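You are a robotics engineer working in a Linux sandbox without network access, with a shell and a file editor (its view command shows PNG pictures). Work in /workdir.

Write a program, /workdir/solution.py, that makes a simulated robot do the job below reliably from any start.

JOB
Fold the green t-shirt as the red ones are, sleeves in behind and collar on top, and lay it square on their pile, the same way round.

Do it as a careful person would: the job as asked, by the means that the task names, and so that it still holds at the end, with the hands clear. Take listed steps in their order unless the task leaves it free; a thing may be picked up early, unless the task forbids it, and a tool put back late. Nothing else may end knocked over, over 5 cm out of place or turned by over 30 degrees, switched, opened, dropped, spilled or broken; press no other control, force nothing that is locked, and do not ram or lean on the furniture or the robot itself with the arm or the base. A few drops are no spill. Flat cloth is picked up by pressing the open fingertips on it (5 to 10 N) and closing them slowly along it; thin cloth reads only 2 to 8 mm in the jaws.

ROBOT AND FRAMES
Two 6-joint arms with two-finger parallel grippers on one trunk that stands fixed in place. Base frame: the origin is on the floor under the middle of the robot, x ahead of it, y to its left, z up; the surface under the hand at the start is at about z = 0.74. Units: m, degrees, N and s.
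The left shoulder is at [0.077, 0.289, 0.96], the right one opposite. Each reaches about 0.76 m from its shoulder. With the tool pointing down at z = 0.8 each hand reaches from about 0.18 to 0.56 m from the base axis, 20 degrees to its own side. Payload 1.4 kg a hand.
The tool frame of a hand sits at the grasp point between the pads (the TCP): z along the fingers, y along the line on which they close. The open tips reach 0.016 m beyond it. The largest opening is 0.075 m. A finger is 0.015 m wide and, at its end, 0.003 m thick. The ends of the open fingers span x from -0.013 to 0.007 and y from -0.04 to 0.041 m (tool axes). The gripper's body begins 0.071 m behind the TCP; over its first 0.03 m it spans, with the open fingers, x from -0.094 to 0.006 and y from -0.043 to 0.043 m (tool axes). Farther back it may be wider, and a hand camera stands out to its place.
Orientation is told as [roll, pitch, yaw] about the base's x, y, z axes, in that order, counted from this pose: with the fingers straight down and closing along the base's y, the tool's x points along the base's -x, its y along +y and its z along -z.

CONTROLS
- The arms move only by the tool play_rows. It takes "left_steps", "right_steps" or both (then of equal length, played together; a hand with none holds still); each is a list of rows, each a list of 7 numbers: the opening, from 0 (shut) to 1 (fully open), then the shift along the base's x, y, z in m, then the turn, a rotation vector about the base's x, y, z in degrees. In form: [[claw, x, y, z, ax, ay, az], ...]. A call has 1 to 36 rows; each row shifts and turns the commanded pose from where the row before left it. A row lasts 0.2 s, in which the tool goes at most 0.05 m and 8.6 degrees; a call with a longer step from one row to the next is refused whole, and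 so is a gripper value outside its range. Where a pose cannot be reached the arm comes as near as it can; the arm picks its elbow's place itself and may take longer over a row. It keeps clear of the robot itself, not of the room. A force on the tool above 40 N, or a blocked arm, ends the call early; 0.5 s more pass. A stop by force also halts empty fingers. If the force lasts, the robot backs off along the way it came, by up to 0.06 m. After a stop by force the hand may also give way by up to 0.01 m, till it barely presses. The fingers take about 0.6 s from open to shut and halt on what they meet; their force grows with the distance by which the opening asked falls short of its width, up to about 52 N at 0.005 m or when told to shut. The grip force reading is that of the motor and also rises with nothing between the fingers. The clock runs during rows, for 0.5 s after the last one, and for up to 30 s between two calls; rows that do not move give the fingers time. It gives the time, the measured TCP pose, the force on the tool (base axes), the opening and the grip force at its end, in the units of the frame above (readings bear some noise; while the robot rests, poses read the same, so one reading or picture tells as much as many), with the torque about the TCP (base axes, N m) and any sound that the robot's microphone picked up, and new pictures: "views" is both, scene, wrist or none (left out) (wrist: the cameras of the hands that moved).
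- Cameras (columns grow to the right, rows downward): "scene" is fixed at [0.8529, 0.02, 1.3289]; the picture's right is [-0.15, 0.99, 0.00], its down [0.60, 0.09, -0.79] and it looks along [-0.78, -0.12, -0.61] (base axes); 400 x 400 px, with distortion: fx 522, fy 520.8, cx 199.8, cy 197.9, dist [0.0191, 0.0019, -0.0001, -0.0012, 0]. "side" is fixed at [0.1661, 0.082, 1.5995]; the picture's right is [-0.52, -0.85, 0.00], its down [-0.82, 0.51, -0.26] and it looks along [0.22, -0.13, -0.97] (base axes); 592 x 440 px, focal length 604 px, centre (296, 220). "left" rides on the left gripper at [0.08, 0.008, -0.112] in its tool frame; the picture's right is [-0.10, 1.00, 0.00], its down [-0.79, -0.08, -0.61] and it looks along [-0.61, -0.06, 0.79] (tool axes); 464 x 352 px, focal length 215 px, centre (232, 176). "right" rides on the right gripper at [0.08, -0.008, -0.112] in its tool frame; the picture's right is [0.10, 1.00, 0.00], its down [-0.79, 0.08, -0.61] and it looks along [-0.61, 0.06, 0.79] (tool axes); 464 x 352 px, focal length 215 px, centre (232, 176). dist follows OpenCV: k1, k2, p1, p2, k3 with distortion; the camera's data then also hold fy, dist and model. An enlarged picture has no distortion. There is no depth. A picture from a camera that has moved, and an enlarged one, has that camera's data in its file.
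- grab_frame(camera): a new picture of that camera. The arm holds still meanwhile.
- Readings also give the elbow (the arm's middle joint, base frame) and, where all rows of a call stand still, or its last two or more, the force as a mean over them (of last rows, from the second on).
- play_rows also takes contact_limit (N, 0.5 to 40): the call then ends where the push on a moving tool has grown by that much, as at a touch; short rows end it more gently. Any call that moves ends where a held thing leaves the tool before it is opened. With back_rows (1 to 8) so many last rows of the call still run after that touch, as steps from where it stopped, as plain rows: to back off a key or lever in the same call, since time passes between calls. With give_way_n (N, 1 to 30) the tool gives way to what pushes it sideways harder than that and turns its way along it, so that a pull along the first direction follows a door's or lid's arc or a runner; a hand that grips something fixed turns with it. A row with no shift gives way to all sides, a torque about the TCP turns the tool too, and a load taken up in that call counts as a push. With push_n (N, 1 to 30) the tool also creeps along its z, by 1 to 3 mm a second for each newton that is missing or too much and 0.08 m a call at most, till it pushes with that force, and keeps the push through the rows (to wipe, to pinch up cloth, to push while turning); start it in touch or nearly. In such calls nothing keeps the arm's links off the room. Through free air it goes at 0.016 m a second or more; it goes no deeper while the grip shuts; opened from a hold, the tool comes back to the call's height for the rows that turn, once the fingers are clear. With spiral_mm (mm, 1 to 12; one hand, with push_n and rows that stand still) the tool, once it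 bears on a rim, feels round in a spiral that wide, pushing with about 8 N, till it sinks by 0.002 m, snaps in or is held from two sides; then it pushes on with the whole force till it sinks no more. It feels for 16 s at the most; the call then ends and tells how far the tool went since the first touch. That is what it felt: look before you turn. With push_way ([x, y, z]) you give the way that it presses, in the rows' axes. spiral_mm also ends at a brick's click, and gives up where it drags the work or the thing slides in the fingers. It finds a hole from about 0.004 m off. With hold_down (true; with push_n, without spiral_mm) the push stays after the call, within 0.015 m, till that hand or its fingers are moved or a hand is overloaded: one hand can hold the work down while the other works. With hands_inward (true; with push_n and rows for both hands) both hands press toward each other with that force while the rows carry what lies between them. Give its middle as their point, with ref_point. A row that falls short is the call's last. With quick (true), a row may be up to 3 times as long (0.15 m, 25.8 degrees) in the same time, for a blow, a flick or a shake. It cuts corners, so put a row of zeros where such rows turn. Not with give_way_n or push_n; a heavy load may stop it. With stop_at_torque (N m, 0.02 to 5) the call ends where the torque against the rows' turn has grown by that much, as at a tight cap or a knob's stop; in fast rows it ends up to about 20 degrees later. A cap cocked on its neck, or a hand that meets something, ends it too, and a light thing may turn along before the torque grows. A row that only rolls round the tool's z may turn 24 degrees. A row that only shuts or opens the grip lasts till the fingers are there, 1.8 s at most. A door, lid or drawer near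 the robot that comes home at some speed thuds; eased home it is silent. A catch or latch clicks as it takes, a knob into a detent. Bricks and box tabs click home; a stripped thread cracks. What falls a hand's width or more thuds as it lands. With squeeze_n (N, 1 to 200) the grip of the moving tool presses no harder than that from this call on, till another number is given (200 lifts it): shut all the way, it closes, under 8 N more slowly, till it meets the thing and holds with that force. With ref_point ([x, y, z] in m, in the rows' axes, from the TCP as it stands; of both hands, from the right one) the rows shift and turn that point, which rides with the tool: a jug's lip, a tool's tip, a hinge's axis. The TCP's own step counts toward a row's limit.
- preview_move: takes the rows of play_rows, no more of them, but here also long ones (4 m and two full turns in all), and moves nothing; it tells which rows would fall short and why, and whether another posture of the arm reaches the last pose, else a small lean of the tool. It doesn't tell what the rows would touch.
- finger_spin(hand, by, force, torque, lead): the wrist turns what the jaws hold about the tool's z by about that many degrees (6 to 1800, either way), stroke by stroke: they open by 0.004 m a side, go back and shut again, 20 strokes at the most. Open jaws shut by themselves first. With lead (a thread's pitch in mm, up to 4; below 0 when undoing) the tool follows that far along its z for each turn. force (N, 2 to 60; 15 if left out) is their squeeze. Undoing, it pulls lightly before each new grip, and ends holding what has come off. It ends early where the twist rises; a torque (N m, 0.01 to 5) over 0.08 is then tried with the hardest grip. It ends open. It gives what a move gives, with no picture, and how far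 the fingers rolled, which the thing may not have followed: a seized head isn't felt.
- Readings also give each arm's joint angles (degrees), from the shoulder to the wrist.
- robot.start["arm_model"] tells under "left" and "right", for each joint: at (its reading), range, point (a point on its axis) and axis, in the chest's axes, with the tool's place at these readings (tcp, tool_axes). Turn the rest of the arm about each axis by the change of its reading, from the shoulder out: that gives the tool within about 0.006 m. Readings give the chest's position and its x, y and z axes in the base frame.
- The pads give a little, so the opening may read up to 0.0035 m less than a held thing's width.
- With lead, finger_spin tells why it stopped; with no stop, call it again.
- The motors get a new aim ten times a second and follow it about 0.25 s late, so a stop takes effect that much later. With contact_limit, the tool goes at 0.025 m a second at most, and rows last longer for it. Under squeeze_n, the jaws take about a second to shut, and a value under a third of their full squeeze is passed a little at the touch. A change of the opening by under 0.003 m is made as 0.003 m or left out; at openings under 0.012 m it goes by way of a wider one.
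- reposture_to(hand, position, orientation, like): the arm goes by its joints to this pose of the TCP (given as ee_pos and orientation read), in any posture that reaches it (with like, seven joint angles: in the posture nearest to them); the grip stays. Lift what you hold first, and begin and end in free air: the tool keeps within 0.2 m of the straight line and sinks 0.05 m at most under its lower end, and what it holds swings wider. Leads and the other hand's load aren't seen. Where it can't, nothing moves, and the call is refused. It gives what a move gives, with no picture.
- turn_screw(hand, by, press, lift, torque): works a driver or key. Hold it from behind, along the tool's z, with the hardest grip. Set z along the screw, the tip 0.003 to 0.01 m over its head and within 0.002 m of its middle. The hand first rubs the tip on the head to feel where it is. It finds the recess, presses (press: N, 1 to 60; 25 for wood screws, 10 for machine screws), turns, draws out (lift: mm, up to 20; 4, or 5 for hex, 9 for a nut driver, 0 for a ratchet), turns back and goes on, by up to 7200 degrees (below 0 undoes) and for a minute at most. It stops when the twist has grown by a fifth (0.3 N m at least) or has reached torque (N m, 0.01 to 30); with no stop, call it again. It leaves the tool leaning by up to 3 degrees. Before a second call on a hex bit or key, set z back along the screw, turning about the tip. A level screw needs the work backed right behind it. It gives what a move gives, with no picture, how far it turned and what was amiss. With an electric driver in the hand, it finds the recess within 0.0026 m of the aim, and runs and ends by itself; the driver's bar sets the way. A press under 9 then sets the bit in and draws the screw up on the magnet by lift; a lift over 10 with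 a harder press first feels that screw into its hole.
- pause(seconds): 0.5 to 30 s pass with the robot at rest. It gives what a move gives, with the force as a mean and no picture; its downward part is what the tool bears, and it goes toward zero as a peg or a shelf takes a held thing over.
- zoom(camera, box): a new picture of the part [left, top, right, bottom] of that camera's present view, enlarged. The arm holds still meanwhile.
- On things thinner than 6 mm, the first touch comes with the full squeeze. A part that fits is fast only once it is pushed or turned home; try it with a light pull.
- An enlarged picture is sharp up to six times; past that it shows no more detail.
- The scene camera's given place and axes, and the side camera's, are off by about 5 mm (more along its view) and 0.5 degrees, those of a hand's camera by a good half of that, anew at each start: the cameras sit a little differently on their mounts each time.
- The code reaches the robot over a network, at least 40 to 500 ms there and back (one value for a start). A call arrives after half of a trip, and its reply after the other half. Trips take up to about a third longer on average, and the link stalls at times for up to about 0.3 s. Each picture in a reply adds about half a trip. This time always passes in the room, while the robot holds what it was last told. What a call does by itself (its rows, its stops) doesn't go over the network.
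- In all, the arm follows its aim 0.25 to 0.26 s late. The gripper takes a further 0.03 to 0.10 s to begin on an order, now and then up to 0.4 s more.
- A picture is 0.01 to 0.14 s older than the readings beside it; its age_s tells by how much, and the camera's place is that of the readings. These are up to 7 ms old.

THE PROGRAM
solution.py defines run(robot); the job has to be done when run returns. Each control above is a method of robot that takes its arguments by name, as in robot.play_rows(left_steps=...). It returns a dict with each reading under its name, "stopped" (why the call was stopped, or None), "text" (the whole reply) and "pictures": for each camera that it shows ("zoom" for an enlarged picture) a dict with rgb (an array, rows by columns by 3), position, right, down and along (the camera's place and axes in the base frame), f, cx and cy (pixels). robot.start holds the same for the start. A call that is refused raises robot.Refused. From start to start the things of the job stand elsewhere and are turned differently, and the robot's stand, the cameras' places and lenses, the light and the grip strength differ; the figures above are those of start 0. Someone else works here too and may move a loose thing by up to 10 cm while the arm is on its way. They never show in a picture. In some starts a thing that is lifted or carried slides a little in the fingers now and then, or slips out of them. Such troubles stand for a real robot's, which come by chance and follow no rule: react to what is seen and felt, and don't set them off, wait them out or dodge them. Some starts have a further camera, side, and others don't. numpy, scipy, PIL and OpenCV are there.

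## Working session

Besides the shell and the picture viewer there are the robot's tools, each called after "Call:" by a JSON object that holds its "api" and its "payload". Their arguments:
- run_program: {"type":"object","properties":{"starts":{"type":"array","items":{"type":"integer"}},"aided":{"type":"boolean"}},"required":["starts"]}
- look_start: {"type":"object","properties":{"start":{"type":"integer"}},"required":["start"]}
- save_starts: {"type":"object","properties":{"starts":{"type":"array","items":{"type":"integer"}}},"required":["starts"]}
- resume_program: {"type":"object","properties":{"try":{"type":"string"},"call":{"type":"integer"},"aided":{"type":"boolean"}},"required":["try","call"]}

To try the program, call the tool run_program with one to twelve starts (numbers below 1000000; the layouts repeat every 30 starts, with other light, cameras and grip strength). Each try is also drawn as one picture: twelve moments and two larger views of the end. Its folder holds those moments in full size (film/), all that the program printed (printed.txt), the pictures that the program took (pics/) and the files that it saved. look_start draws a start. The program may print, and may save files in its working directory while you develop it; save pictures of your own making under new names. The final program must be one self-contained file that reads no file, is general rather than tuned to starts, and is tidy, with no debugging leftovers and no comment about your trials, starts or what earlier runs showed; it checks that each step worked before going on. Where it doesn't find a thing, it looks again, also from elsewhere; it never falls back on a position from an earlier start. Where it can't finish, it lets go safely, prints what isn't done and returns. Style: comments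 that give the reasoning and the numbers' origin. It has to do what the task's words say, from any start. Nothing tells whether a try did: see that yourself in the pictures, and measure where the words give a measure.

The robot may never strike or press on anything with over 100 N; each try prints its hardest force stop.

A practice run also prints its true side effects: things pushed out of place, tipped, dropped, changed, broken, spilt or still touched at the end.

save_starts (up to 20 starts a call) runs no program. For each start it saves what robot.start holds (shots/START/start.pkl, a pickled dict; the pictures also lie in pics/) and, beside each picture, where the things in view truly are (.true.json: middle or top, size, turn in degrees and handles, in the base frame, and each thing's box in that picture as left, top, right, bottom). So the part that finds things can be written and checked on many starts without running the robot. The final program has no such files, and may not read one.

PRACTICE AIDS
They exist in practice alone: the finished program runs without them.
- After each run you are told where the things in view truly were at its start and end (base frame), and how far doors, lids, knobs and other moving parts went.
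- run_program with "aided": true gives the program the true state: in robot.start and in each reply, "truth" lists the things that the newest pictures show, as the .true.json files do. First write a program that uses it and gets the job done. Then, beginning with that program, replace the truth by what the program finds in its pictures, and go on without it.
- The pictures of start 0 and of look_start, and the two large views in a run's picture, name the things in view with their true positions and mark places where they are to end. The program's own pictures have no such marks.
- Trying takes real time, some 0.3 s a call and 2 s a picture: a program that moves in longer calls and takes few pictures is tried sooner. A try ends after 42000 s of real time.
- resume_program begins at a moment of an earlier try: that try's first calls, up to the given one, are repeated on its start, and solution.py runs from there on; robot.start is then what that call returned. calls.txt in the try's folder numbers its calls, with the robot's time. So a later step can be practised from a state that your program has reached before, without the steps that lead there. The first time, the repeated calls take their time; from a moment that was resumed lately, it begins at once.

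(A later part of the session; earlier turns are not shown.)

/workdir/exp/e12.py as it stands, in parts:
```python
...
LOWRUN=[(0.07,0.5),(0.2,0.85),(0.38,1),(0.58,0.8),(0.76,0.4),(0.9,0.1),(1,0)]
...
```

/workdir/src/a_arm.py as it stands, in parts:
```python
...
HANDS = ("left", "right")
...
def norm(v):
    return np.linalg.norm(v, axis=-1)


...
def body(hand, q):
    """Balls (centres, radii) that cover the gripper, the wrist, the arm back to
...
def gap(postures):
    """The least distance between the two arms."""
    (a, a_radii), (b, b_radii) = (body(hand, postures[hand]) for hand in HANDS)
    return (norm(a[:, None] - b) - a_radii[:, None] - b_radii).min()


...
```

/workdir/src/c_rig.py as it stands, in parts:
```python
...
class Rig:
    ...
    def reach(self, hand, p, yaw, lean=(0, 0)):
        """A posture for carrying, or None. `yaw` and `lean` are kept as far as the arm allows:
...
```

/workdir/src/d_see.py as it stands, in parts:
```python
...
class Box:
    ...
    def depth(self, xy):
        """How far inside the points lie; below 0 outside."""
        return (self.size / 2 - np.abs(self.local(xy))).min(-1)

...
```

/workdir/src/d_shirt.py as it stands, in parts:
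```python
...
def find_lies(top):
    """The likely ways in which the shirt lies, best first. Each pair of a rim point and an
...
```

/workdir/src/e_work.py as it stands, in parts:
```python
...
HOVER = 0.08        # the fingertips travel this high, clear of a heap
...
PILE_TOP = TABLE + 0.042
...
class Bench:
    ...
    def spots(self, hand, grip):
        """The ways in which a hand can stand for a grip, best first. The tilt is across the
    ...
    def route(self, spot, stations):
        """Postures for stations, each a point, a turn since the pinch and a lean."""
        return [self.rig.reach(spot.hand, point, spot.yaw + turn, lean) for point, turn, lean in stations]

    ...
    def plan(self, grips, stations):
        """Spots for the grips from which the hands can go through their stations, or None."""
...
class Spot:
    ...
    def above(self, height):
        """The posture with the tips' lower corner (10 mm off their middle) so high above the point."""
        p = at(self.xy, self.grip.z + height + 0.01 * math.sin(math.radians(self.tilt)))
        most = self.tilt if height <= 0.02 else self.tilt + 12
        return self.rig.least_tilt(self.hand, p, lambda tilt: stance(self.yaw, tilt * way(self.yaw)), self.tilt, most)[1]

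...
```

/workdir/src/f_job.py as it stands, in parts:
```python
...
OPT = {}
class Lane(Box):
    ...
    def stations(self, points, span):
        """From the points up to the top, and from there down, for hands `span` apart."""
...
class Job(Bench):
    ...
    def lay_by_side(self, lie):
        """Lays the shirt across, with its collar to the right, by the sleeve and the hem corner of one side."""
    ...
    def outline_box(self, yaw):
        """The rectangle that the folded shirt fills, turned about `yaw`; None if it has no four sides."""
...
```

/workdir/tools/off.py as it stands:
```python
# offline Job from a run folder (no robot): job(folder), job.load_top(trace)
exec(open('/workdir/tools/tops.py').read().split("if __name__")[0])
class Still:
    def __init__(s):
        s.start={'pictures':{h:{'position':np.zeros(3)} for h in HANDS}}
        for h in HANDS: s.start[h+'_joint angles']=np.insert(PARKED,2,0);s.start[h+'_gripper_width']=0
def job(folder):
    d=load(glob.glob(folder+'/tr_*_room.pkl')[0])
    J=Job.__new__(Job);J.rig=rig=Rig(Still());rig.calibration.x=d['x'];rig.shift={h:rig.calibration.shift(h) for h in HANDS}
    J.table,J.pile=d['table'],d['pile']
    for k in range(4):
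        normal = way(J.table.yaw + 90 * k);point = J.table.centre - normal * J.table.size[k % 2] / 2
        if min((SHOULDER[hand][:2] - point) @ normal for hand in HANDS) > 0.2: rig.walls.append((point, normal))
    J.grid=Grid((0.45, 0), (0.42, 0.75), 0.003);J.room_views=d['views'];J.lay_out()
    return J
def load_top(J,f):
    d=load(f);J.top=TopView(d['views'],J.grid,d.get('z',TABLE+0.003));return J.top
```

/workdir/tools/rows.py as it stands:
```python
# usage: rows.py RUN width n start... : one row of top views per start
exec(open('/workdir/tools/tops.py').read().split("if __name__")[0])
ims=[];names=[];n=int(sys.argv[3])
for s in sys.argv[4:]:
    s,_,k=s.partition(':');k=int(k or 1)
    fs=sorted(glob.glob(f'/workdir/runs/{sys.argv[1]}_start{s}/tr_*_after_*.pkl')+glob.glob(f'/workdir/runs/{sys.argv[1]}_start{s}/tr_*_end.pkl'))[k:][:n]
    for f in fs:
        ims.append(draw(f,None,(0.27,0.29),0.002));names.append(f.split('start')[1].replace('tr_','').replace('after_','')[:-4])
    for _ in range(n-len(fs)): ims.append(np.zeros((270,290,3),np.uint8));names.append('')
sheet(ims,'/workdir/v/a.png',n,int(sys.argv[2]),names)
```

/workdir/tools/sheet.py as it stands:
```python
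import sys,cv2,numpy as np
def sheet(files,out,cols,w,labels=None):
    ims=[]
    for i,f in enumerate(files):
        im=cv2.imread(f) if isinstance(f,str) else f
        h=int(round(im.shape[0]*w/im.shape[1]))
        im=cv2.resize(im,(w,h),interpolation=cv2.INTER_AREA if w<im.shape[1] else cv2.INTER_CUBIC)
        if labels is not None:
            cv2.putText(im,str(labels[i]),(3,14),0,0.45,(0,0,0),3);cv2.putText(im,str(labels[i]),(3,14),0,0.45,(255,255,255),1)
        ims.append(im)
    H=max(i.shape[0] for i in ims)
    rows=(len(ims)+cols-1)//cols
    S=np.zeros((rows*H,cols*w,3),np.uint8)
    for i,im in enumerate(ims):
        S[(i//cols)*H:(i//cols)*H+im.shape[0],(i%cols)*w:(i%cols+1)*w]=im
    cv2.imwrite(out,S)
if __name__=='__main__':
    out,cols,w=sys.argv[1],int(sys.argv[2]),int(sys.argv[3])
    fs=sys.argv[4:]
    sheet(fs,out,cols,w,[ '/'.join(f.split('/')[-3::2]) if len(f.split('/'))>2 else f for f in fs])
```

View /workdir/v/a.png

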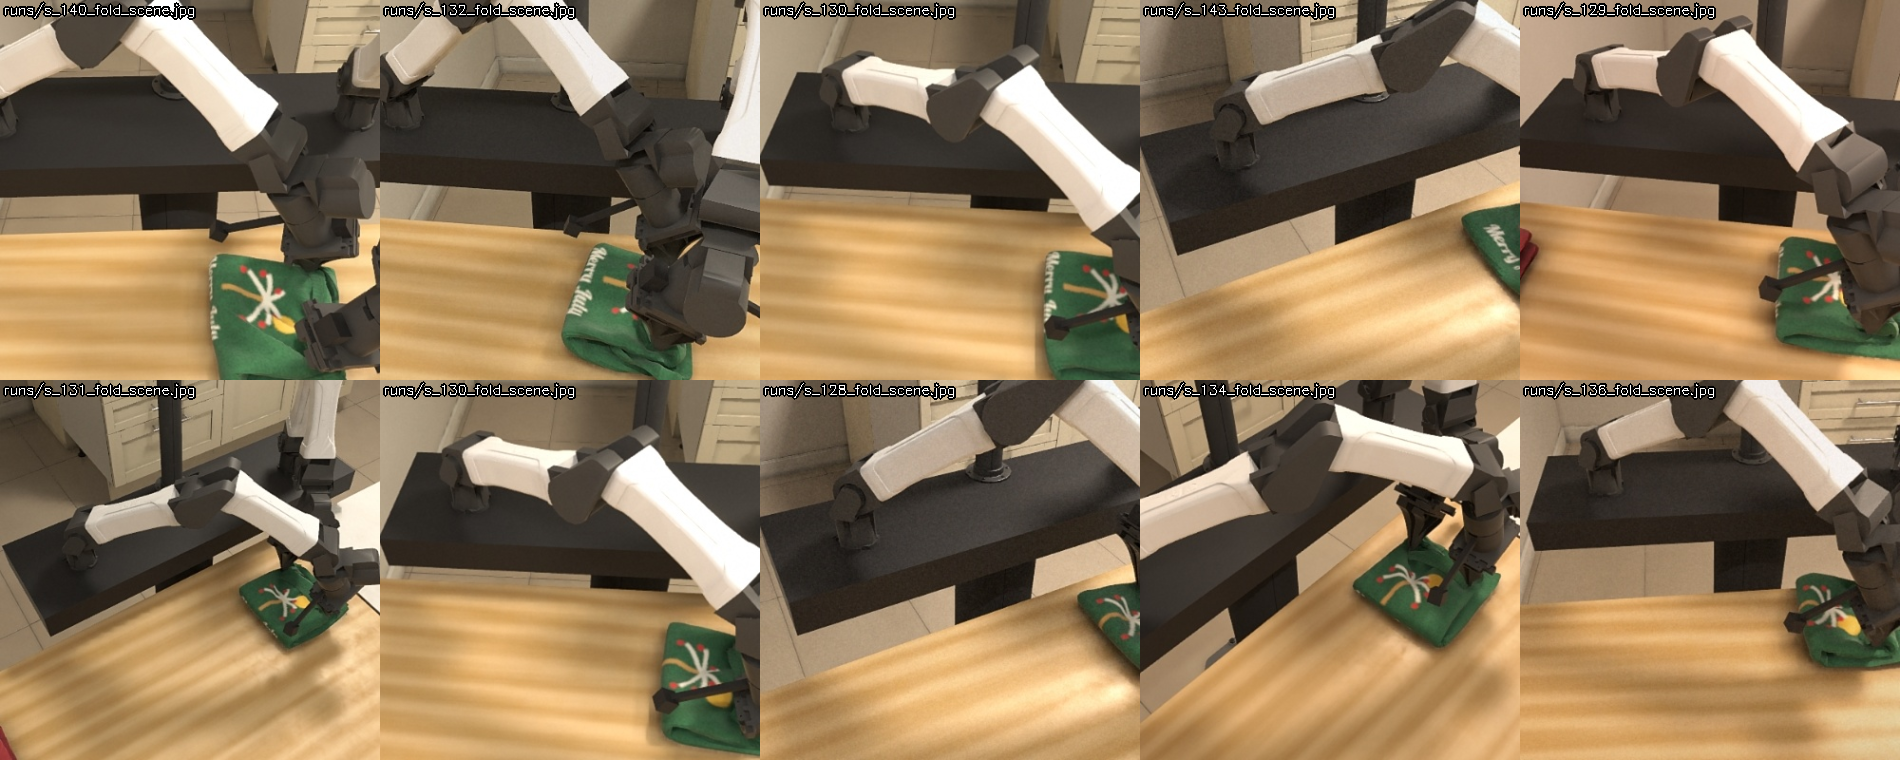

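View /workdir/v/b.png

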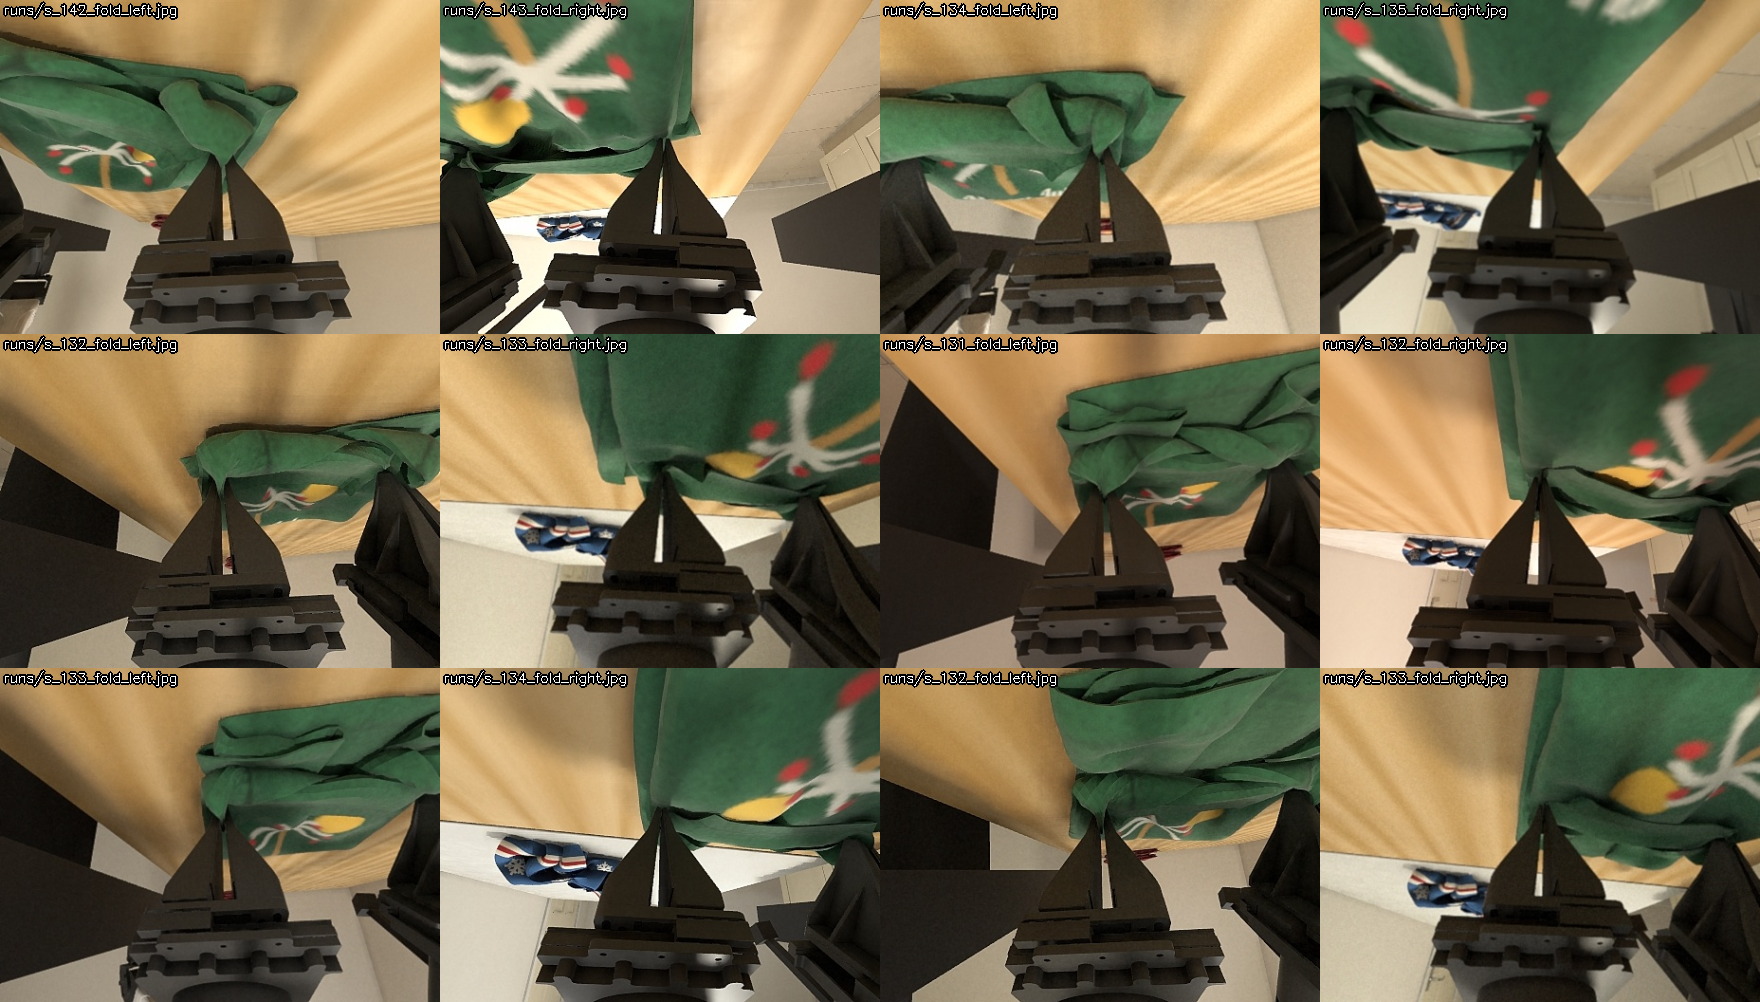

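```bash
cd /workdir; grep -n "^5[5-9] \|^6[0-6] " -A2 runs/019_start9/log.txt | grep -v " T " | sed 's/array//g' | cut -c1-330 | head -50; echo; grep -n "^11[0-3] " -A2 runs/019_start3/log.txt | grep -v " T " | sed 's/array//g' | cut -c1-330; python3 tools/rows.py 019 230 8 3 9 2 1
```

```text
62:55 [0.0|100] grab_frame
63:56 [0.0|100] grab_frame
64-   # after_start 2 0.0337
65-   # lie 0.27 -57 0.034
66:57 [51.3|106] play_rows l8:[0.246 0.456 1.039] F[1.0, 0.7, 0.8] w0.0303 r8:[ 0.339 -0.136  0.836] F[1.0, 0.3, 1.2] w0.0303
67:58 [0.0|106] grab_frame
68-   # hover {'right': (([0.002, 0.006]), np.float64(0.03512796816063157))} {'right': ([-0.002,  0.   , -0.002])}
69:59 [55.0|160] play_rows r15:[ 0.343 -0.128  0.759] F[1.0, -0.4, 11.9] w0.003
71-   # pinched {'right': (([ 0.346, -0.133,  0.745]), ([ 0.342, -0.135]), 67, 0.0, 0.003)}
72:60 [57.6|232] play_rows r10:[0.5   0.101 1.272] F[4.8, 6.5, 5.2] w0.0029
74:61 [59.5|277] play_rows r11:[0.451 0.002 1.045] F[-2.2, -2.4, -2.8] w0.0029 |!! stopped in row 7 (right hand): the force on the tool passed its limit at 40 N (the readings are from after the stop); the commanded pose is now the measured one STOPPED
76-   # TROUBLE an arm was held up on its way
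77:62 [0.0|283] grab_frame
79:63 [0.0|287] grab_frame
81:64 [62.5|355] play_rows r10:[0.451 0.002 0.849] F[-3.5, -4.0, 0.9] w0.0029
83:65 [63.7|385] play_rows l3:[0.246 0.455 1.043] F[-2.3, -2.3, -5.0] w0.0453 r3:[0.45  0.    0.849] F[-1.3, -0.9, -0.9] w0.0449
85:66 [65.1|417] play_rows l4:[0.246 0.455 1.043] F[-0.6, -0.7, -1.1] w0.0453 r4:[ 0.449 -0.     0.915] F[-0.8, -1.0, -1.2] w0.0449
87-67 [66.3|432] reposture_to

185:110 [0.0|2175] grab_frame
186:111 [0.0|2175] grab_frame
187-   # hover {'left': (([-0., -0.]), np.float64(0.034905656235098226)), 'right': (([-0., -0.]), np.float64(0.033661334813321786))} {'left': ([ 0.001, -0.   , -0.001]), 'right': ([-0.   ,  0.001,  0.001])}
188:112 [170.7|2246] play_rows l15:[0.292 0.197 0.759] F[-2.1, 0.2, 3.0] w0.0099 r15:[ 0.235 -0.124  0.76 ] F[0.3, 0.3, 1.4] w0.007 |!! stopped in row 12 (right hand): the held thing left the tool; the commanded pose is now the measured one STOPPED
190:113 [172.5|2296] play_rows l3:[0.292 0.196 0.758] F[-1.1, 0.9, 13.1] w0.0036 r3:[ 0.235 -0.124  0.758] F[-1.7, -1.3, 18.7] w0.0029
192-   # pinched {'left': (([0.298, 0.193, 0.742]), ([0.299, 0.194]), -42, 0.0, 0.0036), 'right': (([ 0.24 , -0.116,  0.746]), ([ 0.24 , -0.119]), 60, 0.0, 0.0029)}
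```

View /workdir/v/a.png

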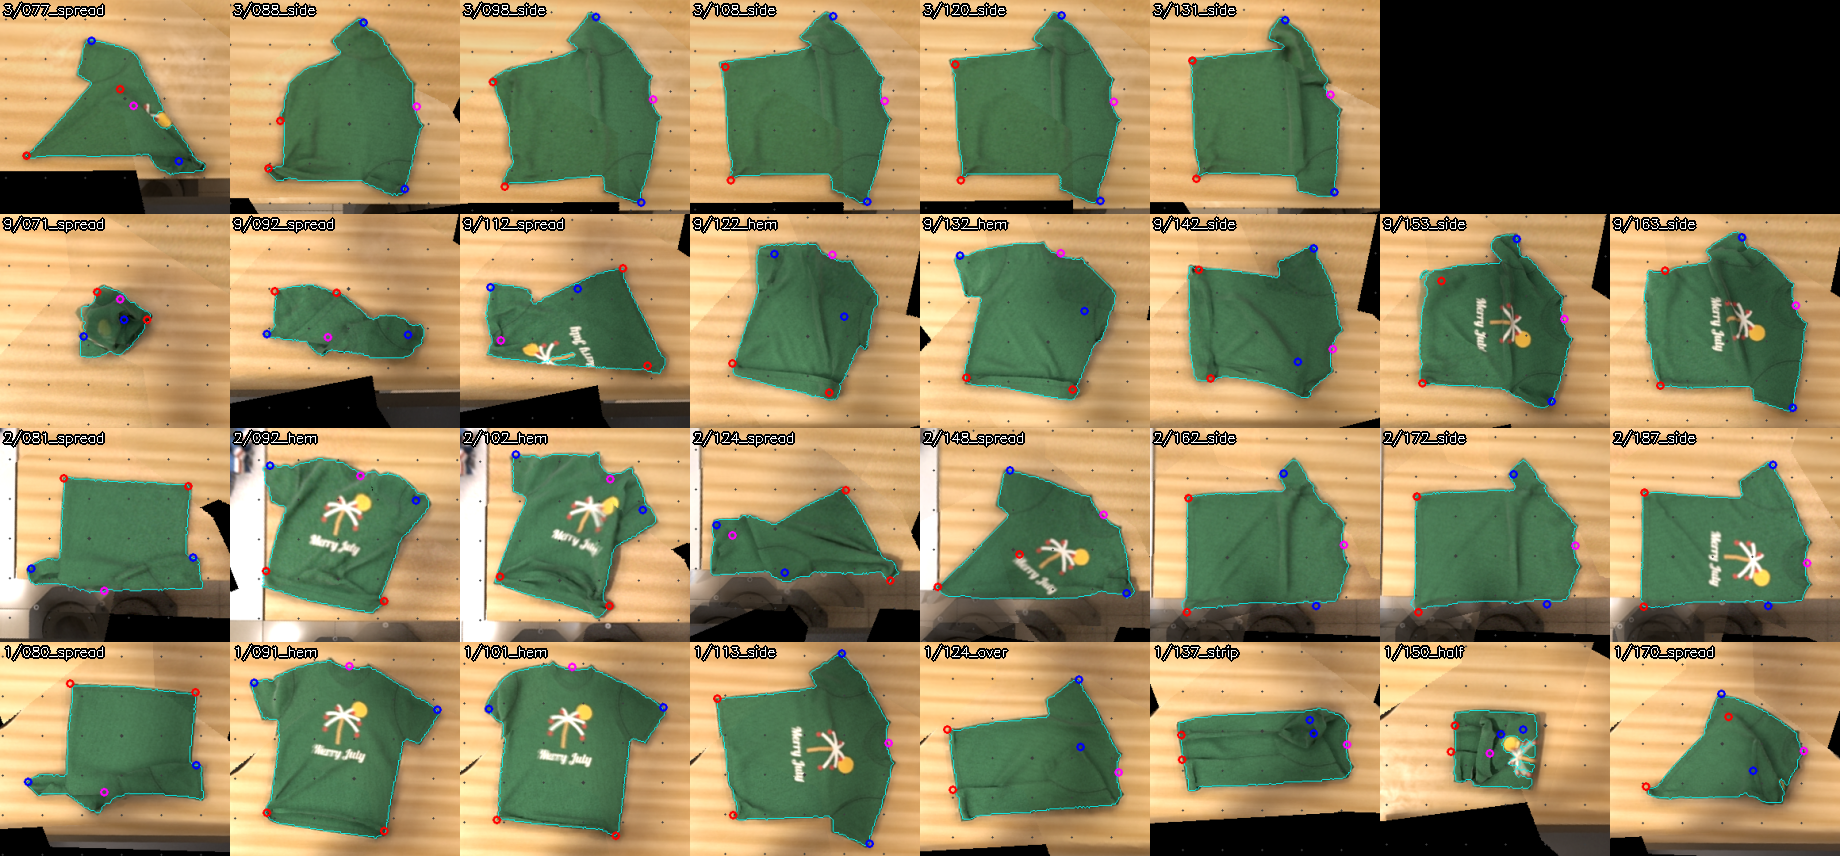

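```bash
cd /workdir; cat tools/tops.py | head -40; cat tools/lib.py; cat /tmp/t13.py | head -40; grep -n "no plan\|# side\|# box" runs/019_start2/log.txt runs/019_start1/log.txt runs/019_start3/log.txt runs/019_start12/log.txt | sed 's/array//g' | cut -c1-170; grep -h "# room" runs/019_start{1,2,3}/log.txt | sed 's/array//g' | cut -c1-400
```

```text
# usage: tops.py out cols width glob...  : top-view mosaics of trace files with outline and truth
exec(open('/workdir/tools/lib.py').read())
def mosaic(views,g,z=TABLE+0.003):
    acc=np.zeros(g.shape+(3,),np.float32);W=np.zeros(g.shape,np.float32)
    for v in views:
        w=v.sees(g,2.2,z)/((0.2+v.slant(g)**2)*(v.C[2]-z))**4
        wood=colours(v)[...,2]>0
        gain=np.float32([215,170,115])/np.median(v.rgb[wood],axis=0) if wood.sum()>500 else 1
        acc+=v.warp(v.rgb,g,z)*gain*w[...,None];W+=w
    return (acc/(W[...,None]+1e-9)).clip(0,255).astype(np.uint8)[...,::-1].copy()
def draw(f,centre=None,half=(0.3,0.36),step=0.0018):
    d=load(f);views=d['views']
    o=d.get('outline')
    if centre is None: centre=(o.max(0)+o.min(0))/2 if o is not None and len(o) else (0.42,0)
    g=Grid(centre,half,step);im=mosaic(views,g,d.get('z',TABLE+0.003));P=lambda p:tuple(np.round(g.to_px(p)).astype(int).tolist())
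    for x in np.arange(0,1,0.1):
        for y in np.arange(-1,1,0.1): cv2.circle(im,P([x,y]),2 if abs(y)<1e-6 and abs(x-.4)<1e-6 else 1,(60,60,60),-1)
    if o is not None and len(o): cv2.polylines(im,[np.round(g.to_px(o)).astype(np.int32)],True,(255,255,0),1)
    t=d.get('truth')
    if t:
        for k,p in enumerate(t['own_corners']): cv2.circle(im,P(p),4,(0,0,255) if k<2 else (255,0,0),2)
        cv2.circle(im,P(t['neck']),4,(255,0,255),2)
    for h,p in d.get('tips',{}).items():
        if p[2]<0.95: cv2.drawMarker(im,P(p),(0,255,255),0,10,2)
    for poly in d.get('lines',[]): cv2.polylines(im,[np.round(g.to_px(poly)).astype(np.int32)],False,(0,255,255),1)
    for p in d.get('marks',[]): cv2.drawMarker(im,P(p),(255,255,255),1,8,1)
    return im
if __name__=='__main__':
    fs=[f for a in sys.argv[4:] for f in sorted(glob.glob(a))]
    sheet([draw(f) for f in fs],sys.argv[1],int(sys.argv[2]),int(sys.argv[3]),[f.split('start')[1].replace('tr_','')[:-4] for f in fs])
import os,glob,pickle,sys
os.environ['OPENBLAS_NUM_THREADS']='1'
for _f in sorted(glob.glob('/workdir/src/*.py')): exec(compile(open(_f).read(),_f,'exec'))
sys.path.insert(0,'/workdir/tools')
from sheet import sheet
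np.set_printoptions(precision=3,suppress=True,linewidth=200)
def log(*a): print(*a)
def trace(*a,**k): pass
def revive(v):
        d={k:revive(x) for k,x in v.items()}
        if '__cls__' in d:
            c=globals().get(d.pop('__cls__'))
            if c is None: return d
            o=c.__new__(c);o.__dict__.update(d)
            if c is Grid: o.xy=o.to_xy(np.dstack(np.meshgrid(np.arange(o.shape[1]),np.arange(o.shape[0])))).astype(np.float32)
            return o
        return d
    if isinstance(v,list): return [revive(x) for x in v]
    return v
def load(f): return revive(pickle.load(open(f,'rb')))
exec(open('/tmp/t6.py').read().split("if __name__")[0])
class Stop(Exception): pass
def stop(spots): raise Stop(spots)
OPT.update(neck=.014,over=.04,rise=.6,straight=.24,lift=.042,mass=.012,back=0,arc=[(0.07,0.5),(0.2,0.85),(0.38,1),(0.58,0.8),(0.76,0.4),(0.9,0.1),(1,0)])
class Top: pass
msgs=[]
def trace(*a,**k): msgs.append(a)
LAYS=[(.36,-.68),(.36,-.63),(.36,-.48),(.41,-.73),(.41,-.68),(.41,-.58),(.41,-.43),(.46,-.73),(.46,-.58),(.51,-.73)]
def mk(px,py):
    J=synth(px,py);J.misses=0;J.rig.block=J.pile,PILE_TOP;J.pinch=stop;J.look_at_pile=lambda:0;return J
if __name__=='__main__':
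 for px,py in LAYS:
  J=mk(px,py);out=f'{px} {py} mid {J.middle:.2f} '
  near=max(.275,J.front+.025)-.008
  for dy,T,w in ((-.012,0,.18),(-.03,-5,.17),(.01,5,.17),(0,0,.16)):
    strip=Box((near+w/2,J.middle+dy),-90+T,(.417,w));J.top=Top();J.top.rim=even_outline(strip.corners())[0];msgs.clear()
    try: J.fold_in_half(strip);out+=' NO'
    except Stop as e: sp=e.args[0];out+=f' ok{len(msgs)}({sp["left"].tilt:.0f},{sp["right"].tilt:.0f})'
  b=Box((near+.092,J.middle+.09),90,(.22,.185));msgs.clear()
  try: J.onto_pile(b);out+=' tow NO'
  except Stop as e: out+=f' tow {msgs[-1]} yaw {e.args[0]["right"].yaw:.0f}'
  print(out.replace('np.float64',''))
  if 'tow NO' in out:
    hitch=.022-b.size/2;grip=J.hitch_grip(b,hitch,heading(hitch)+90);places,turns,_=J.tow_path(b,hitch,.08)
    for sp in J.spots('right',grip):
        print('  ',round(sp.yaw),sp.tilt,''.join('.' if J.rig.reach('right',at(p,.826),sp.yaw+t) is not None else 'X' for p,t in zip(places,turns)),places[-1],turns[-1])
runs/019_start2/log.txt:160:   # side 1 [0.398 0.159] [0.712 0.112]
runs/019_start2/log.txt:161:   # no plan {'left': ([0.407, 0.141]), 'right': ([0.697, 0.098])}
runs/019_start2/log.txt:203:   # side -1 [ 0.502 -0.168] [0.417 0.153]
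runs/019_start2/log.txt:204:   # no plan {'left': ([ 0.482, -0.163]), 'right': ([0.404, 0.137])}
runs/019_start2/log.txt:205:   # no plan {'left': ([ 0.482, -0.163]), 'right': ([ 0.295, -0.29 ])}
runs/019_start2/log.txt:253:   # side 1 [0.306 0.192] [0.595 0.017]
runs/019_start2/log.txt:281:   # no plan {'left': ([0.286, 0.093]), 'right': ([0.538, 0.08 ])}
runs/019_start2/log.txt:282:   # no plan {'left': ([0.538, 0.08 ]), 'right': ([0.286, 0.093])}
runs/019_start2/log.txt:301:   # side 1 [0.548 0.1  ] [ 0.639 -0.173]
runs/019_start2/log.txt:377:   # box [ 0.383 -0.079] -86.8 [0.423 0.163] out 0.007 in 0.006
runs/019_start2/log.txt:379:   # no plan {'left': ([ 0.324, -0.286]), 'right': ([ 0.464, -0.277])}
runs/019_start2/log.txt:380:   # no plan {'left': ([ 0.324, -0.286]), 'right': ([ 0.464, -0.277])}
runs/019_start2/log.txt:381:   # no plan {'left': ([ 0.464, -0.277]), 'right': ([ 0.324, -0.286])}
runs/019_start2/log.txt:382:   # no plan {'left': ([ 0.464, -0.277]), 'right': ([ 0.324, -0.286])}
runs/019_start2/log.txt:385:   # side -1 [0.296 0.123] [ 0.313 -0.269]
runs/019_start1/log.txt:136:   # side -1 [ 0.253 -0.057] [ 0.566 -0.212]
runs/019_start1/log.txt:137:   # no plan {'left': ([ 0.273, -0.051]), 'right': ([ 0.563, -0.191])}
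runs/019_start1/log.txt:138:   # side 1 [0.3   0.212] [0.637 0.256]
runs/019_start1/log.txt:139:   # no plan {'left': ([0.313, 0.196]), 'right': ([0.627, 0.238])}
runs/019_start1/log.txt:160:   # side -1 [ 0.268 -0.08 ] [ 0.578 -0.205]
runs/019_start1/log.txt:230:   # box [ 0.356 -0.007] -84.7 [0.414 0.178] out 0.008 in 0.018
runs/019_start1/log.txt:232:   # no plan {'left': ([ 0.296, -0.212]), 'right': ([ 0.449, -0.182])}
runs/019_start1/log.txt:296:   # side 1 [0.277 0.186] [ 0.52  -0.004]
runs/019_start3/log.txt:112:   # side 1 [0.256 0.247] [0.548 0.092]
runs/019_start3/log.txt:136:   # side -1 [0.275 0.198] [ 0.227 -0.135]
runs/019_start3/log.txt:157:   # side 1 [0.528 0.249] [ 0.696 -0.003]
runs/019_start3/log.txt:158:   # no plan {'left': ([0.523, 0.229]), 'right': ([ 0.675, -0.003])}
runs/019_start3/log.txt:159:   # side -1 [0.267 0.216] [ 0.223 -0.118]
runs/019_start3/log.txt:180:   # side 1 [0.566 0.236] [ 0.696 -0.033]
runs/019_start3/log.txt:181:   # no plan {'left': ([0.556, 0.218]), 'right': ([ 0.675, -0.03 ])}
runs/019_start3/log.txt:182:   # side -1 [0.284 0.208] [ 0.222 -0.13 ]
runs/019_start3/log.txt:208:   # side 1 [0.571 0.236] [ 0.694 -0.027]
runs/019_start3/log.txt:209:   # no plan {'left': ([0.561, 0.218]), 'right': ([ 0.673, -0.029])}
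runs/019_start3/log.txt:210:   # side -1 [0.28 0.21] [ 0.216 -0.126]
runs/019_start12/log.txt:139:   # side -1 [ 0.274 -0.049] [ 0.605 -0.115]
runs/019_start12/log.txt:211:   # box [0.348 0.033] -87.8 [0.426 0.175] out 0.008 in 0.012
runs/019_start12/log.txt:213:   # no plan {'left': ([ 0.282, -0.172]), 'right': ([ 0.426, -0.165])}
runs/019_start12/log.txt:214:   # no plan {'left': ([ 0.282, -0.172]), 'right': ([ 0.426, -0.165])}
runs/019_start12/log.txt:301:   # side 1 [0.29  0.182] [0.574 0.236]
runs/019_start12/log.txt:302:   # no plan {'left': ([0.306, 0.169]), 'right': ([0.565, 0.217])}
   # room 815 {'left': ([ 0.019, -0.003,  0.002]), 'right': ([ 0.011,  0.003, -0.002])} {'centre': ([ 0.544, -0.132]), 'yaw': 0, 'size': ([0.808, 1.128])} {'centre': ([ 0.354, -0.48 ]), 'yaw': 0.0, 'size': ([0.208, 0.188])}
   # room 1428 {'left': ([-0.014,  0.006,  0.008]), 'right': ([-0.008,  0.   ,  0.006])} {'centre': ([ 0.692, -0.376]), 'yaw': 0, 'size': ([0.8 , 1.12])} {'centre': ([ 0.506, -0.724]), 'yaw': 0.0, 'size': ([0.208, 0.188])}
   # room 997 {'left': ([-0.008,  0.007,  0.008]), 'right': ([0.002, 0.003, 0.003])} {'centre': ([ 0.624, -0.076]), 'yaw': 0, 'size': ([0.856, 1.128])} {'centre': ([ 0.41 , -0.426]), 'yaw': 0.0, 'size': ([0.208, 0.184])}
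```

```bash
cd /workdir; cat > tools/why.py <<'E'
# offline: why a plan fails.  J=job(folder); explain(J) patches J.plan/J.pinch
exec(open('/workdir/tools/off.py').read())
class Stop(Exception): pass
def stop(spots): raise Stop(spots)
def explain(J,quiet=False):
    J.misses=0;J.rig.block=J.pile,PILE_TOP;J.pinch=stop;plan=J.plan
    def why(grips,stations):
        r=plan(grips,stations)
        if r or quiet: return r
        out='   fail '
        ok={}
        for h,g in grips.items():
            sp=J.spots(h,g);out+=f'{h} {g.xy} depth {J.table.depth(g.xy):.3f} spots {len(sp)} '
            if sp:
                rt=J.route(sp[0],stations[h]);out+=''.join('X' if q is None else '.' for q in rt)+' '
                ok[h]=[(s,[s.above(HOVER),s.above(0),*J.route(s,stations[h])]) for s in sp[:14] if all(q is not None for q in J.route(s,stations[h]))]
        if len(ok)==2 and all(ok.values()):
            gs=[([gap({'left':a,'right':b}) for a,b in zip(ra,rb)],sa.yaw,sb.yaw,sa.tilt,sb.tilt) for (sa,ra),(sb,rb) in itertools.product(ok['left'],ok['right'])]
            best=max(gs,key=lambda g:min(g[0]));out+=f'gaps {np.array(best[0])} {np.array(best[1:]).round()}'
        print(out)
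    J.plan=why;return J
def tryit(f,*a):
    try: return f(*a)
    except Stop as e: return {h:(round(s.yaw),float(s.tilt),s.xy) for h,s in e.args[0].items()}
E
cat > /tmp/t20.py <<'E'
exec(open('/workdir/tools/why.py').read())
exec(open('/workdir/exp/e12.py').read().split('@guarded')[0])
OPT.update(edge=1,edge2=1,hem=0.022,slack={'left':0.005,'right':.04},drop=.025,lean=40,arc=LOWRUN,neck=.011,rise=.7,over=.04,back=0,straight=.12,lift=.042,mass=.012,fine=.009)
J=explain(job('/workdir/runs/019_start2'));load_top(J,'/workdir/runs/019_start2/tr_212_after_strip.pkl');print(tryit(J.fold_in_half,J.outline_box(-90)))
J=explain(job('/workdir/runs/019_start12'));load_top(J,'/workdir/runs/019_start12/tr_128_after_strip.pkl');print(tryit(J.fold_in_half,J.outline_box(-90)))
J=explain(job('/workdir/runs/019_start1'));load_top(J,'/workdir/runs/019_start1/tr_091_after_hem.pkl');OPT['edge2']=0;print(tryit(J.lay_by_side,find_lies(J.top)[0]))
J=explain(job('/workdir/runs/019_start3'));load_top(J,'/workdir/runs/019_start3/tr_108_after_side.pkl');print(tryit(J.lay_by_side,find_lies(J.top)[0]))
for q in ([.5,.101,1.272],[.451,.002,1.045]):
    print(J.rig.reach('right',np.array(q)-[0,0,.016],67))
E
python3 /tmp/t20.py
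```

```text
   fail left [ 0.325 -0.284] depth 0.033 spots 1 ....... right [ 0.465 -0.277] depth 0.173 spots 2 ....... gaps [0.019 0.019 0.022 0.013 0.014 0.015 0.015 0.016 0.016] [-72.  78.  40.  30.]
   fail left [ 0.325 -0.284] depth 0.033 spots 1 ....... right [ 0.465 -0.277] depth 0.173 spots 2 ....... gaps [0.017 0.017 0.021 0.02  0.021 0.021 0.022 0.023 0.023] [-72.  78.  40.  36.]
   fail left [ 0.465 -0.277] depth 0.173 spots 0 right [ 0.325 -0.284] depth 0.033 spots 2 ....... 
   fail left [ 0.465 -0.277] depth 0.173 spots 0 right [ 0.325 -0.284] depth 0.033 spots 2 ....... 
False
   fail left [ 0.282 -0.173] depth 0.094 spots 3 ....... right [ 0.427 -0.163] depth 0.239 spots 2 ....... gaps [0.01  0.01  0.01  0.01  0.011 0.013 0.014 0.013 0.012] [-103.  107.   30.   30.]
   fail left [ 0.282 -0.173] depth 0.094 spots 3 ....... right [ 0.427 -0.163] depth 0.239 spots 0 
{'left': (-88, 35.0, array([ 0.427, -0.163])), 'right': (77, 30.0, array([ 0.282, -0.173]))}
{'left': (35, 0.0, array([ 0.275, -0.058])), 'right': (98, 0.0, array([ 0.563, -0.191]))}
   fail left [0.556 0.217] depth 0.271 spots 15 .......... right [ 0.674 -0.032] depth 0.378 spots 0 
   fail left [0.556 0.217] depth 0.271 spots 15 .......... right [ 0.674 -0.032] depth 0.378 spots 0 
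{'left': (-44, 0.0, array([0.301, 0.194])), 'right': (68, 0.0, array([ 0.238, -0.117]))}
[ 44.522  29.234  37.188  36.004  92.324 -24.1  ]
[ 40.083  39.844  37.719  78.129  91.187 -27.028]
```

```bash
cd /workdir; cat > /tmp/t21.py <<'E'
exec(open('/tmp/t20.py').read().split("J=explain")[0])
names='tip f1 f2 housing c1 c2 c3 c4 camera centre wrist a b c elbow d e f shoulder motor'.split()
def pair(ps):
    (a, ar), (b, br) = (body(hand, ps[hand]) for hand in HANDS)
    G=norm(a[:, None] - b) - ar[:, None] - br
    i,j=np.unravel_index(G.argmin(),G.shape);return names[i],names[j],G.min().round(3),G[9:19,9:19].min().round(3)
J=explain(job('/workdir/runs/019_start2'));load_top(J,'/workdir/runs/019_start2/tr_212_after_strip.pkl')
CLEAR=0.01
def carry(spots):
    print(pair({h:s.above(0) for h,s in spots.items()}));raise Stop(spots)
J.pinch=carry;print(tryit(J.fold_in_half,J.outline_box(-90)))
J=explain(job('/workdir/runs/019_start12'));J.pinch=carry;load_top(J,'/workdir/runs/019_start12/tr_128_after_strip.pkl');print(tryit(J.fold_in_half,J.outline_box(-90)))
CLEAR=0.02
for s in (0,1,5,8,12,13,17,27):
    J=explain(job(f'/workdir/runs/019_start{s}'));load_top(J,sorted(glob.glob(f'/workdir/runs/019_start{s}/tr_*_after_hem.pkl'))[0]);OPT['edge2']=0
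    def lay(spots,points,span,lane):
        up,down=lane.stations(points,span)
        r={h:[spots[h].above(HOVER),spots[h].above(0)]+J.route(spots[h],up[h]+down[h]) for h in HANDS}
        ps=[pair(dict(zip(HANDS,b))) for b in zip(r['left'],r['right'])]
        print(s,points,[float(p[2]) for p in ps],min(ps,key=lambda p:p[2]))
    J.pinch=lambda s:0;J.lay=lay;J.lay_by_side(find_lies(J.top)[0])
E
python3 /tmp/t21.py 2>&1 | sed 's/array//g;s/np.float64//g'; cat /tmp/t6.py | head -30; cat tools/mock.py
```

```text
   fail left [ 0.325 -0.284] depth 0.033 spots 1 ....... right [ 0.465 -0.277] depth 0.173 spots 2 ....... gaps [0.019 0.019 0.022 0.013 0.014 0.015 0.015 0.016 0.016] [-72.  78.  40.  30.]
('c3', 'c3', (0.017), (0.084))
{'left': (-72, 40.0, ([ 0.325, -0.284])), 'right': (78, 36.0, ([ 0.465, -0.277]))}
   fail left [ 0.282 -0.173] depth 0.094 spots 3 ....... right [ 0.427 -0.163] depth 0.239 spots 2 ....... gaps [0.01  0.01  0.01  0.01  0.011 0.013 0.014 0.013 0.012] [-103.  107.   30.   30.]
   fail left [ 0.282 -0.173] depth 0.094 spots 3 ....... right [ 0.427 -0.163] depth 0.239 spots 0 
('c4', 'c4', (0.039), (0.096))
{'left': (-88, 35.0, ([ 0.427, -0.163])), 'right': (77, 30.0, ([ 0.282, -0.173]))}
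0 {'left': ([ 0.277, -0.055]), 'right': ([ 0.571, -0.174])} [0.047, 0.07, 0.055, 0.106, 0.152, 0.196, 0.191, 0.184, 0.164, 0.15, 0.141, 0.127] ('motor', 'c', (0.047), (0.066))
1 {'left': ([ 0.275, -0.058]), 'right': ([ 0.563, -0.191])} [0.057, 0.08, 0.064, 0.117, 0.162, 0.221, 0.214, 0.198, 0.162, 0.147, 0.139, 0.126] ('motor', 'c', (0.057), (0.074))
5 {'left': ([ 0.292, -0.045]), 'right': ([ 0.587, -0.12 ])} [0.074, 0.084, 0.031, 0.093, 0.178, 0.218, 0.212, 0.204, 0.184, 0.166, 0.158, 0.147] ('motor', 'b', (0.031), (0.036))
8 {'left': ([ 0.282, -0.048]), 'right': ([ 0.549, -0.204])} [0.068, 0.075, 0.069, 0.099, 0.151, 0.207, 0.202, 0.189, 0.155, 0.138, 0.13, 0.119] ('wrist', 'c', (0.068), (0.068))
13 {'left': ([ 0.296, -0.043]), 'right': ([ 0.592, -0.126])} [0.085, 0.095, 0.026, 0.081, 0.16, 0.207, 0.202, 0.196, 0.164, 0.145, 0.14, 0.132] ('motor', 'b', (0.026), (0.031))
17 {'left': ([ 0.282, -0.062]), 'right': ([ 0.592, -0.134])} [0.069, 0.077, 0.028, 0.1, 0.177, 0.22, 0.215, 0.206, 0.175, 0.155, 0.146, 0.131] ('motor', 'c', (0.028), (0.032))
   fail left [ 0.279 -0.098] depth 0.043 spots 11 X......... right [ 0.547 -0.265] depth 0.311 spots 15 .......... gaps [0.089 0.122 0.095 0.131 0.172 0.22  0.213 0.2   0.174 0.159 0.159 0.149] [ 38. -95.   0.   0.]
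   fail left [ 0.279 -0.098] depth 0.043 spots 11 X......... right [ 0.547 -0.265] depth 0.311 spots 15 .......... gaps [0.089 0.122 0.095 0.13  0.174 0.221 0.215 0.203 0.174 0.16  0.159 0.157] [ 38. -95.   0.   0.]
   fail left [0.35  0.155] depth 0.021 spots 16 .......... right [0.666 0.106] depth 0.070 spots 0 
   fail left [0.35  0.155] depth 0.021 spots 16 .......... right [0.666 0.106] depth 0.070 spots 0 
exec(open('/workdir/tools/off.py').read())
import time
def synth(px,py):
    J=Job.__new__(Job);J.rig=rig=Rig(Still());J.pile=Box((px,py),0,(.22,.18));J.table=Box((px+.185,py+.35),0,(.79,1.12))
    rig.walls=[(np.array([0,py-.21]),np.array([0,1.])),(np.array([px+.58,0]),np.array([-1.,0]))];J.lay_out();return J
OPT.update(lead=0.065)
if __name__=='__main__':
  for px,py in [(.36,-.68),(.36,-.63),(.36,-.48),(.41,-.73),(.41,-.68),(.41,-.43),(.46,-.73),(.46,-.58),(.51,-.73)]:
    J=synth(px,py);lane=J.hem_lanes()[0];out=f'{px} {py} mid {J.middle:.2f} E {lane.centre} psi {lane.yaw:.0f}'
    x=max(.27,J.front)+.27
    for T in (-8,0,8):
        c=[np.array([x,J.middle])+turned([0,s*.135],T) for s in (1,-1)]
        sp,ln=J.plan_lay({'left':Grip(c[0],-135),'right':Grip(c[1],135)},.275,J.hem_lanes())
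        out+=f' hem:{"%.2f"%ln.run if sp else "NO"}'
    for T in (0,6,13):
        b=Box(lane.world([-.015,0]),lane.yaw,(0,0))
        hem=b.world([.011,-.141]);tip=hem+turned([.31,-.045],lane.yaw+T)
        sp,ln=J.plan_lay({'left':Grip(hem,lane.yaw+45),'right':Grip(tip,lane.yaw+110)},.325,J.side_lanes())
        out+=f' side{hem if T==0 else ""}:{"%.2f/%d"%(ln.run,sum(s.cost for s in sp.values())) if sp else "NO"}'
    print(out)
# kinematic stand-in for the robot: catches crashes, refused rows and unreachable poses. usage: mock.py room_id
import sys,os,shutil
src=open('/workdir/solution.py').read()
os.makedirs('/tmp/mock',exist_ok=True);shutil.rmtree('/tmp/mock');os.makedirs('/tmp/mock');os.chdir('/tmp/mock')
exec(compile(src,'/workdir/solution.py','exec'))
Calibration.SAG=0;Calibration.fit=lambda s,v:([s.place(x) for x in v],1000)[1]
LAY={'0':((0.41,-0.431),0,(0.44,0.03)),'2':((0.51,-0.73),0,(0.47,-0.3)),'9':((0.36,-0.48),0,(0.33,-0.03)),'27':((0.46,-0.73),0,(0.48,-0.35)),
 '10':((0.126,-0.595),-45,(0.39,-0.32)),'16':((0.725,-0.08),45,(0.45,0.225)),'25':((0.80,-0.15),45,(0.54,0.12)),'20':((0.731,0.41),90,(0.32,0.36))}
class Mock:
    class Refused(Exception): pass
    def __init__(s,lay):
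        c,yaw,heap=LAY[lay];s.pile=Box(c,yaw,(0.229,0.189));s.table=Box(s.pile.world([0.185,0.35]),yaw,(0.8,1.12))
        s.g=Grid((0.5,0),1.2,0.003);s.shape=np.array([[.1,0],[.05,.09],[-.04,.11],[-.12,.02],[-.08,-.07],[.04,-.12]])+heap
        s.cmd={h:forward(h,np.array([30,15,85,78,90,30.])) for h in HANDS};s.w={h:0.075 for h in HANDS};s.t=0;s.span=0.5;s.hold={h:0 for h in HANDS};s.paint();s.start=s.reply(HANDS)
    def paint(s):
        im=np.zeros(s.g.shape+(3,),np.uint8)+np.uint8([120,118,115]);im[s.g.fill(s.table.corners())>0]=(200,160,105)
        im[s.g.fill(s.pile.corners())>0]=(150,55,55);im[s.g.fill(Box(s.pile.world([-.04,0]),s.pile.yaw,(.09,.03)).corners())>0]=(220,220,215)
        im[s.g.fill(s.shape)>0]=(60,92,60)
        if getattr(s,'print_',None) is not None: im[s.g.fill(s.print_)>0]=(220,220,215)
        s.im=im
    def actual(s,h):
        p,R=s.cmd[h];low=(p+R@TIP)[2]-0.01*math.hypot(R[0,2],R[1,2])
        if all(s.hold.values()):
            d=s.cmd[OTHER[h]][0]-p;over=norm(d)-s.span
            if over>0 and inverse(h,p+unit(d)*over/2,R) is not None: p=p+unit(d)*over/2
        return p+[0,0,max(0,TABLE-low)],R
    def pic(s,h):
        p,R=s.actual(h);k=SIDE[h]
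        along=unit(R@[-0.61,-0.06*k,0.79]);right=unit(R@[-0.1*k,1,0]);right=unit(right-along*(right@along));down=np.cross(along,right)
        C=p+R@[0.08,0.008*k,-0.112];K=np.array([[215,0,231.5],[0,215,175.5],[0,0,1]]);x,y=s.g.corner-C[:2]
        A=np.array([[0,-s.g.step,x],[-s.g.step,0,y],[0,0,TABLE-C[2]]])
        rgb=cv2.warpPerspective(s.im,K@np.array([right,down,along])@A,(464,352))
        return dict(rgb=rgb,position=C,right=right,down=down,along=along,f=215,cx=232,cy=176)
    def reply(s,cams=()):
        r=dict(time=s.t,stopped=None,text='',pictures={h:s.pic(h) for h in cams})
        for h in HANDS:
            p,R=s.actual(h);q=inverse(h,p,R)
            r[h+'_ee_pos']=p;r[h+'_joint angles']=np.insert(q,2,0);r[h+'_gripper_width']=s.w[h];r[h+'_ft_force']=[0,0,0]
        return r
    def grab_frame(s,camera): return dict(pictures=s.reply([camera])['pictures'])
    def reposture_to(s,hand,position,orientation,like):
        s.cmd[hand]=(np.array(position),Rotation.from_euler('xyz',orientation,degrees=True).as_matrix()@DOWN);s.t+=2;return s.reply()
    def preview_move(s,**kw): return dict(text='fine')
    def pause(s,seconds): s.t+=seconds;return s.reply()
    def play_rows(s,views='none',quick=False,**kw):
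        st={h:np.array(kw[h+'_steps']) for h in HANDS if h+'_steps' in kw};n={len(v) for v in st.values()};assert len(n)==1;n=n.pop();assert 1<=n<=36
        for i in range(n):
            for h,v in st.items():
                r=v[i];m=3 if quick else 1;assert 0<=r[0]<=1 and norm(r[1:4])<=0.05*m and norm(r[4:])<=8.6*m,r
                p,R=s.cmd[h];s.cmd[h]=(p+r[1:4],Rotation.from_rotvec(r[4:],degrees=True).as_matrix()@R)
                q=inverse(h,*s.cmd[h])
                if q is None or (q<LOW-.01).any() or (q>HIGH+.01).any(): print('!! out of range',h,i,q,s.cmd[h][0])
                if r[0]>0.05: s.w[h]=r[0]*0.075;s.hold[h]=0
                elif s.w[h]>0.004: s.hold[h]=s.cmd[h][0][2]<0.84;s.w[h]=0.003*s.hold[h];s.span=max(0.3,norm(s.cmd['left'][0]-s.cmd['right'][0])+0.05)
                c,rad=body(h,inverse(h,*s.actual(h)))
                if (c[3:,2]-rad[3:]).min()<TABLE-0.005: print('!! low',h,(c[:,2]-rad).round(3))
            g=gap({h:inverse(h,*s.actual(h)) for h in HANDS})
            if g<0.01: (a,ra),(b,rb)=(body(h,inverse(h,*s.actual(h))) for h in HANDS);G=norm(a[:,None]-b)-ra[:,None]-rb;print('!! arms near',round(g,3),_N[0],i,np.unravel_index(G.argmin(),G.shape))
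        s.t+=n*0.2+0.6
        return s.reply(list(st) if views!='none' else ())
M=Mock(sys.argv[1])
variant=lambda r:int(os.environ.get('V',0))
_tr=trace
def trace(tag,*a,**d):
    _tr(tag,*a)
    if tag=='pinched': mock_hook(M,a,d);M.paint()
def mock_hook(M,a,d):
    import inspect
    fr={f.function:f.frame for f in inspect.stack()};J=fr['pinch'].f_locals['self'];y=J.middle;M.print_=None
    def up(b): M.shape=b.world(FLAT);M.print_=Box(b.world(PRINT),0,(.05,.05)).corners()
    def bund(b): M.shape=b.corners();M.print_=Box(b.world([-.03,0]),0,(.06,.06)).corners()
    if 'spread' in fr:
        M.n=getattr(M,'n',0)+1
        if M.n%2: M.shape=np.array([[.5,0.08],[.46,.12],[.3,-.2],[.44,-.05]])+[0,y]
        else: b=Box((max(.27,J.front)+.28,y),176,(0,0));M.shape=b.world(np.c_[FLAT[:,0].clip(None,.3),FLAT[:,1]])
    elif 'lay_by_side' in fr: up(Box((J.side_lanes()[0].centre[0]+.175,y+0.18),-87,(0,0)))
    elif 'lay_by_hem' in fr: lane=J.hem_lanes()[0];up(Box(lane.world([-.012,0]),lane.yaw+float(os.environ.get('T',5)),(0,0)))
    elif 'turn_over' in fr: M.b=b=Box((max(0.362,M.table.corners()[:,0].min()+.11),y+0.2),-90,(0,0));M.shape=b.world(np.c_[FLAT[:,0],FLAT[:,1].clip(-0.088)])
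    elif 'fold_far_side' in fr: M.shape=M.b.world(np.c_[FLAT[:,0],FLAT[:,1].clip(-0.088,0.09)])
    elif 'fold_in_half' in fr: bund(Box(M.b.world([0.11,0]),88,(0.22,0.18)))
    elif 'onto_pile' in fr: bund(Box(M.pile.world([0,0.02]),M.pile.yaw+9,(.22,.18)))
    elif 'nudge' in fr: bund(Box(M.pile.world([0,0.002]),M.pile.yaw+1,(.22,.18)))
try: run(M)
finally:
    if len(sys.argv)>2: print(open('log.txt').read())
    print('time',M.t,'calls',_N[0],'cpu',time.process_time())
```

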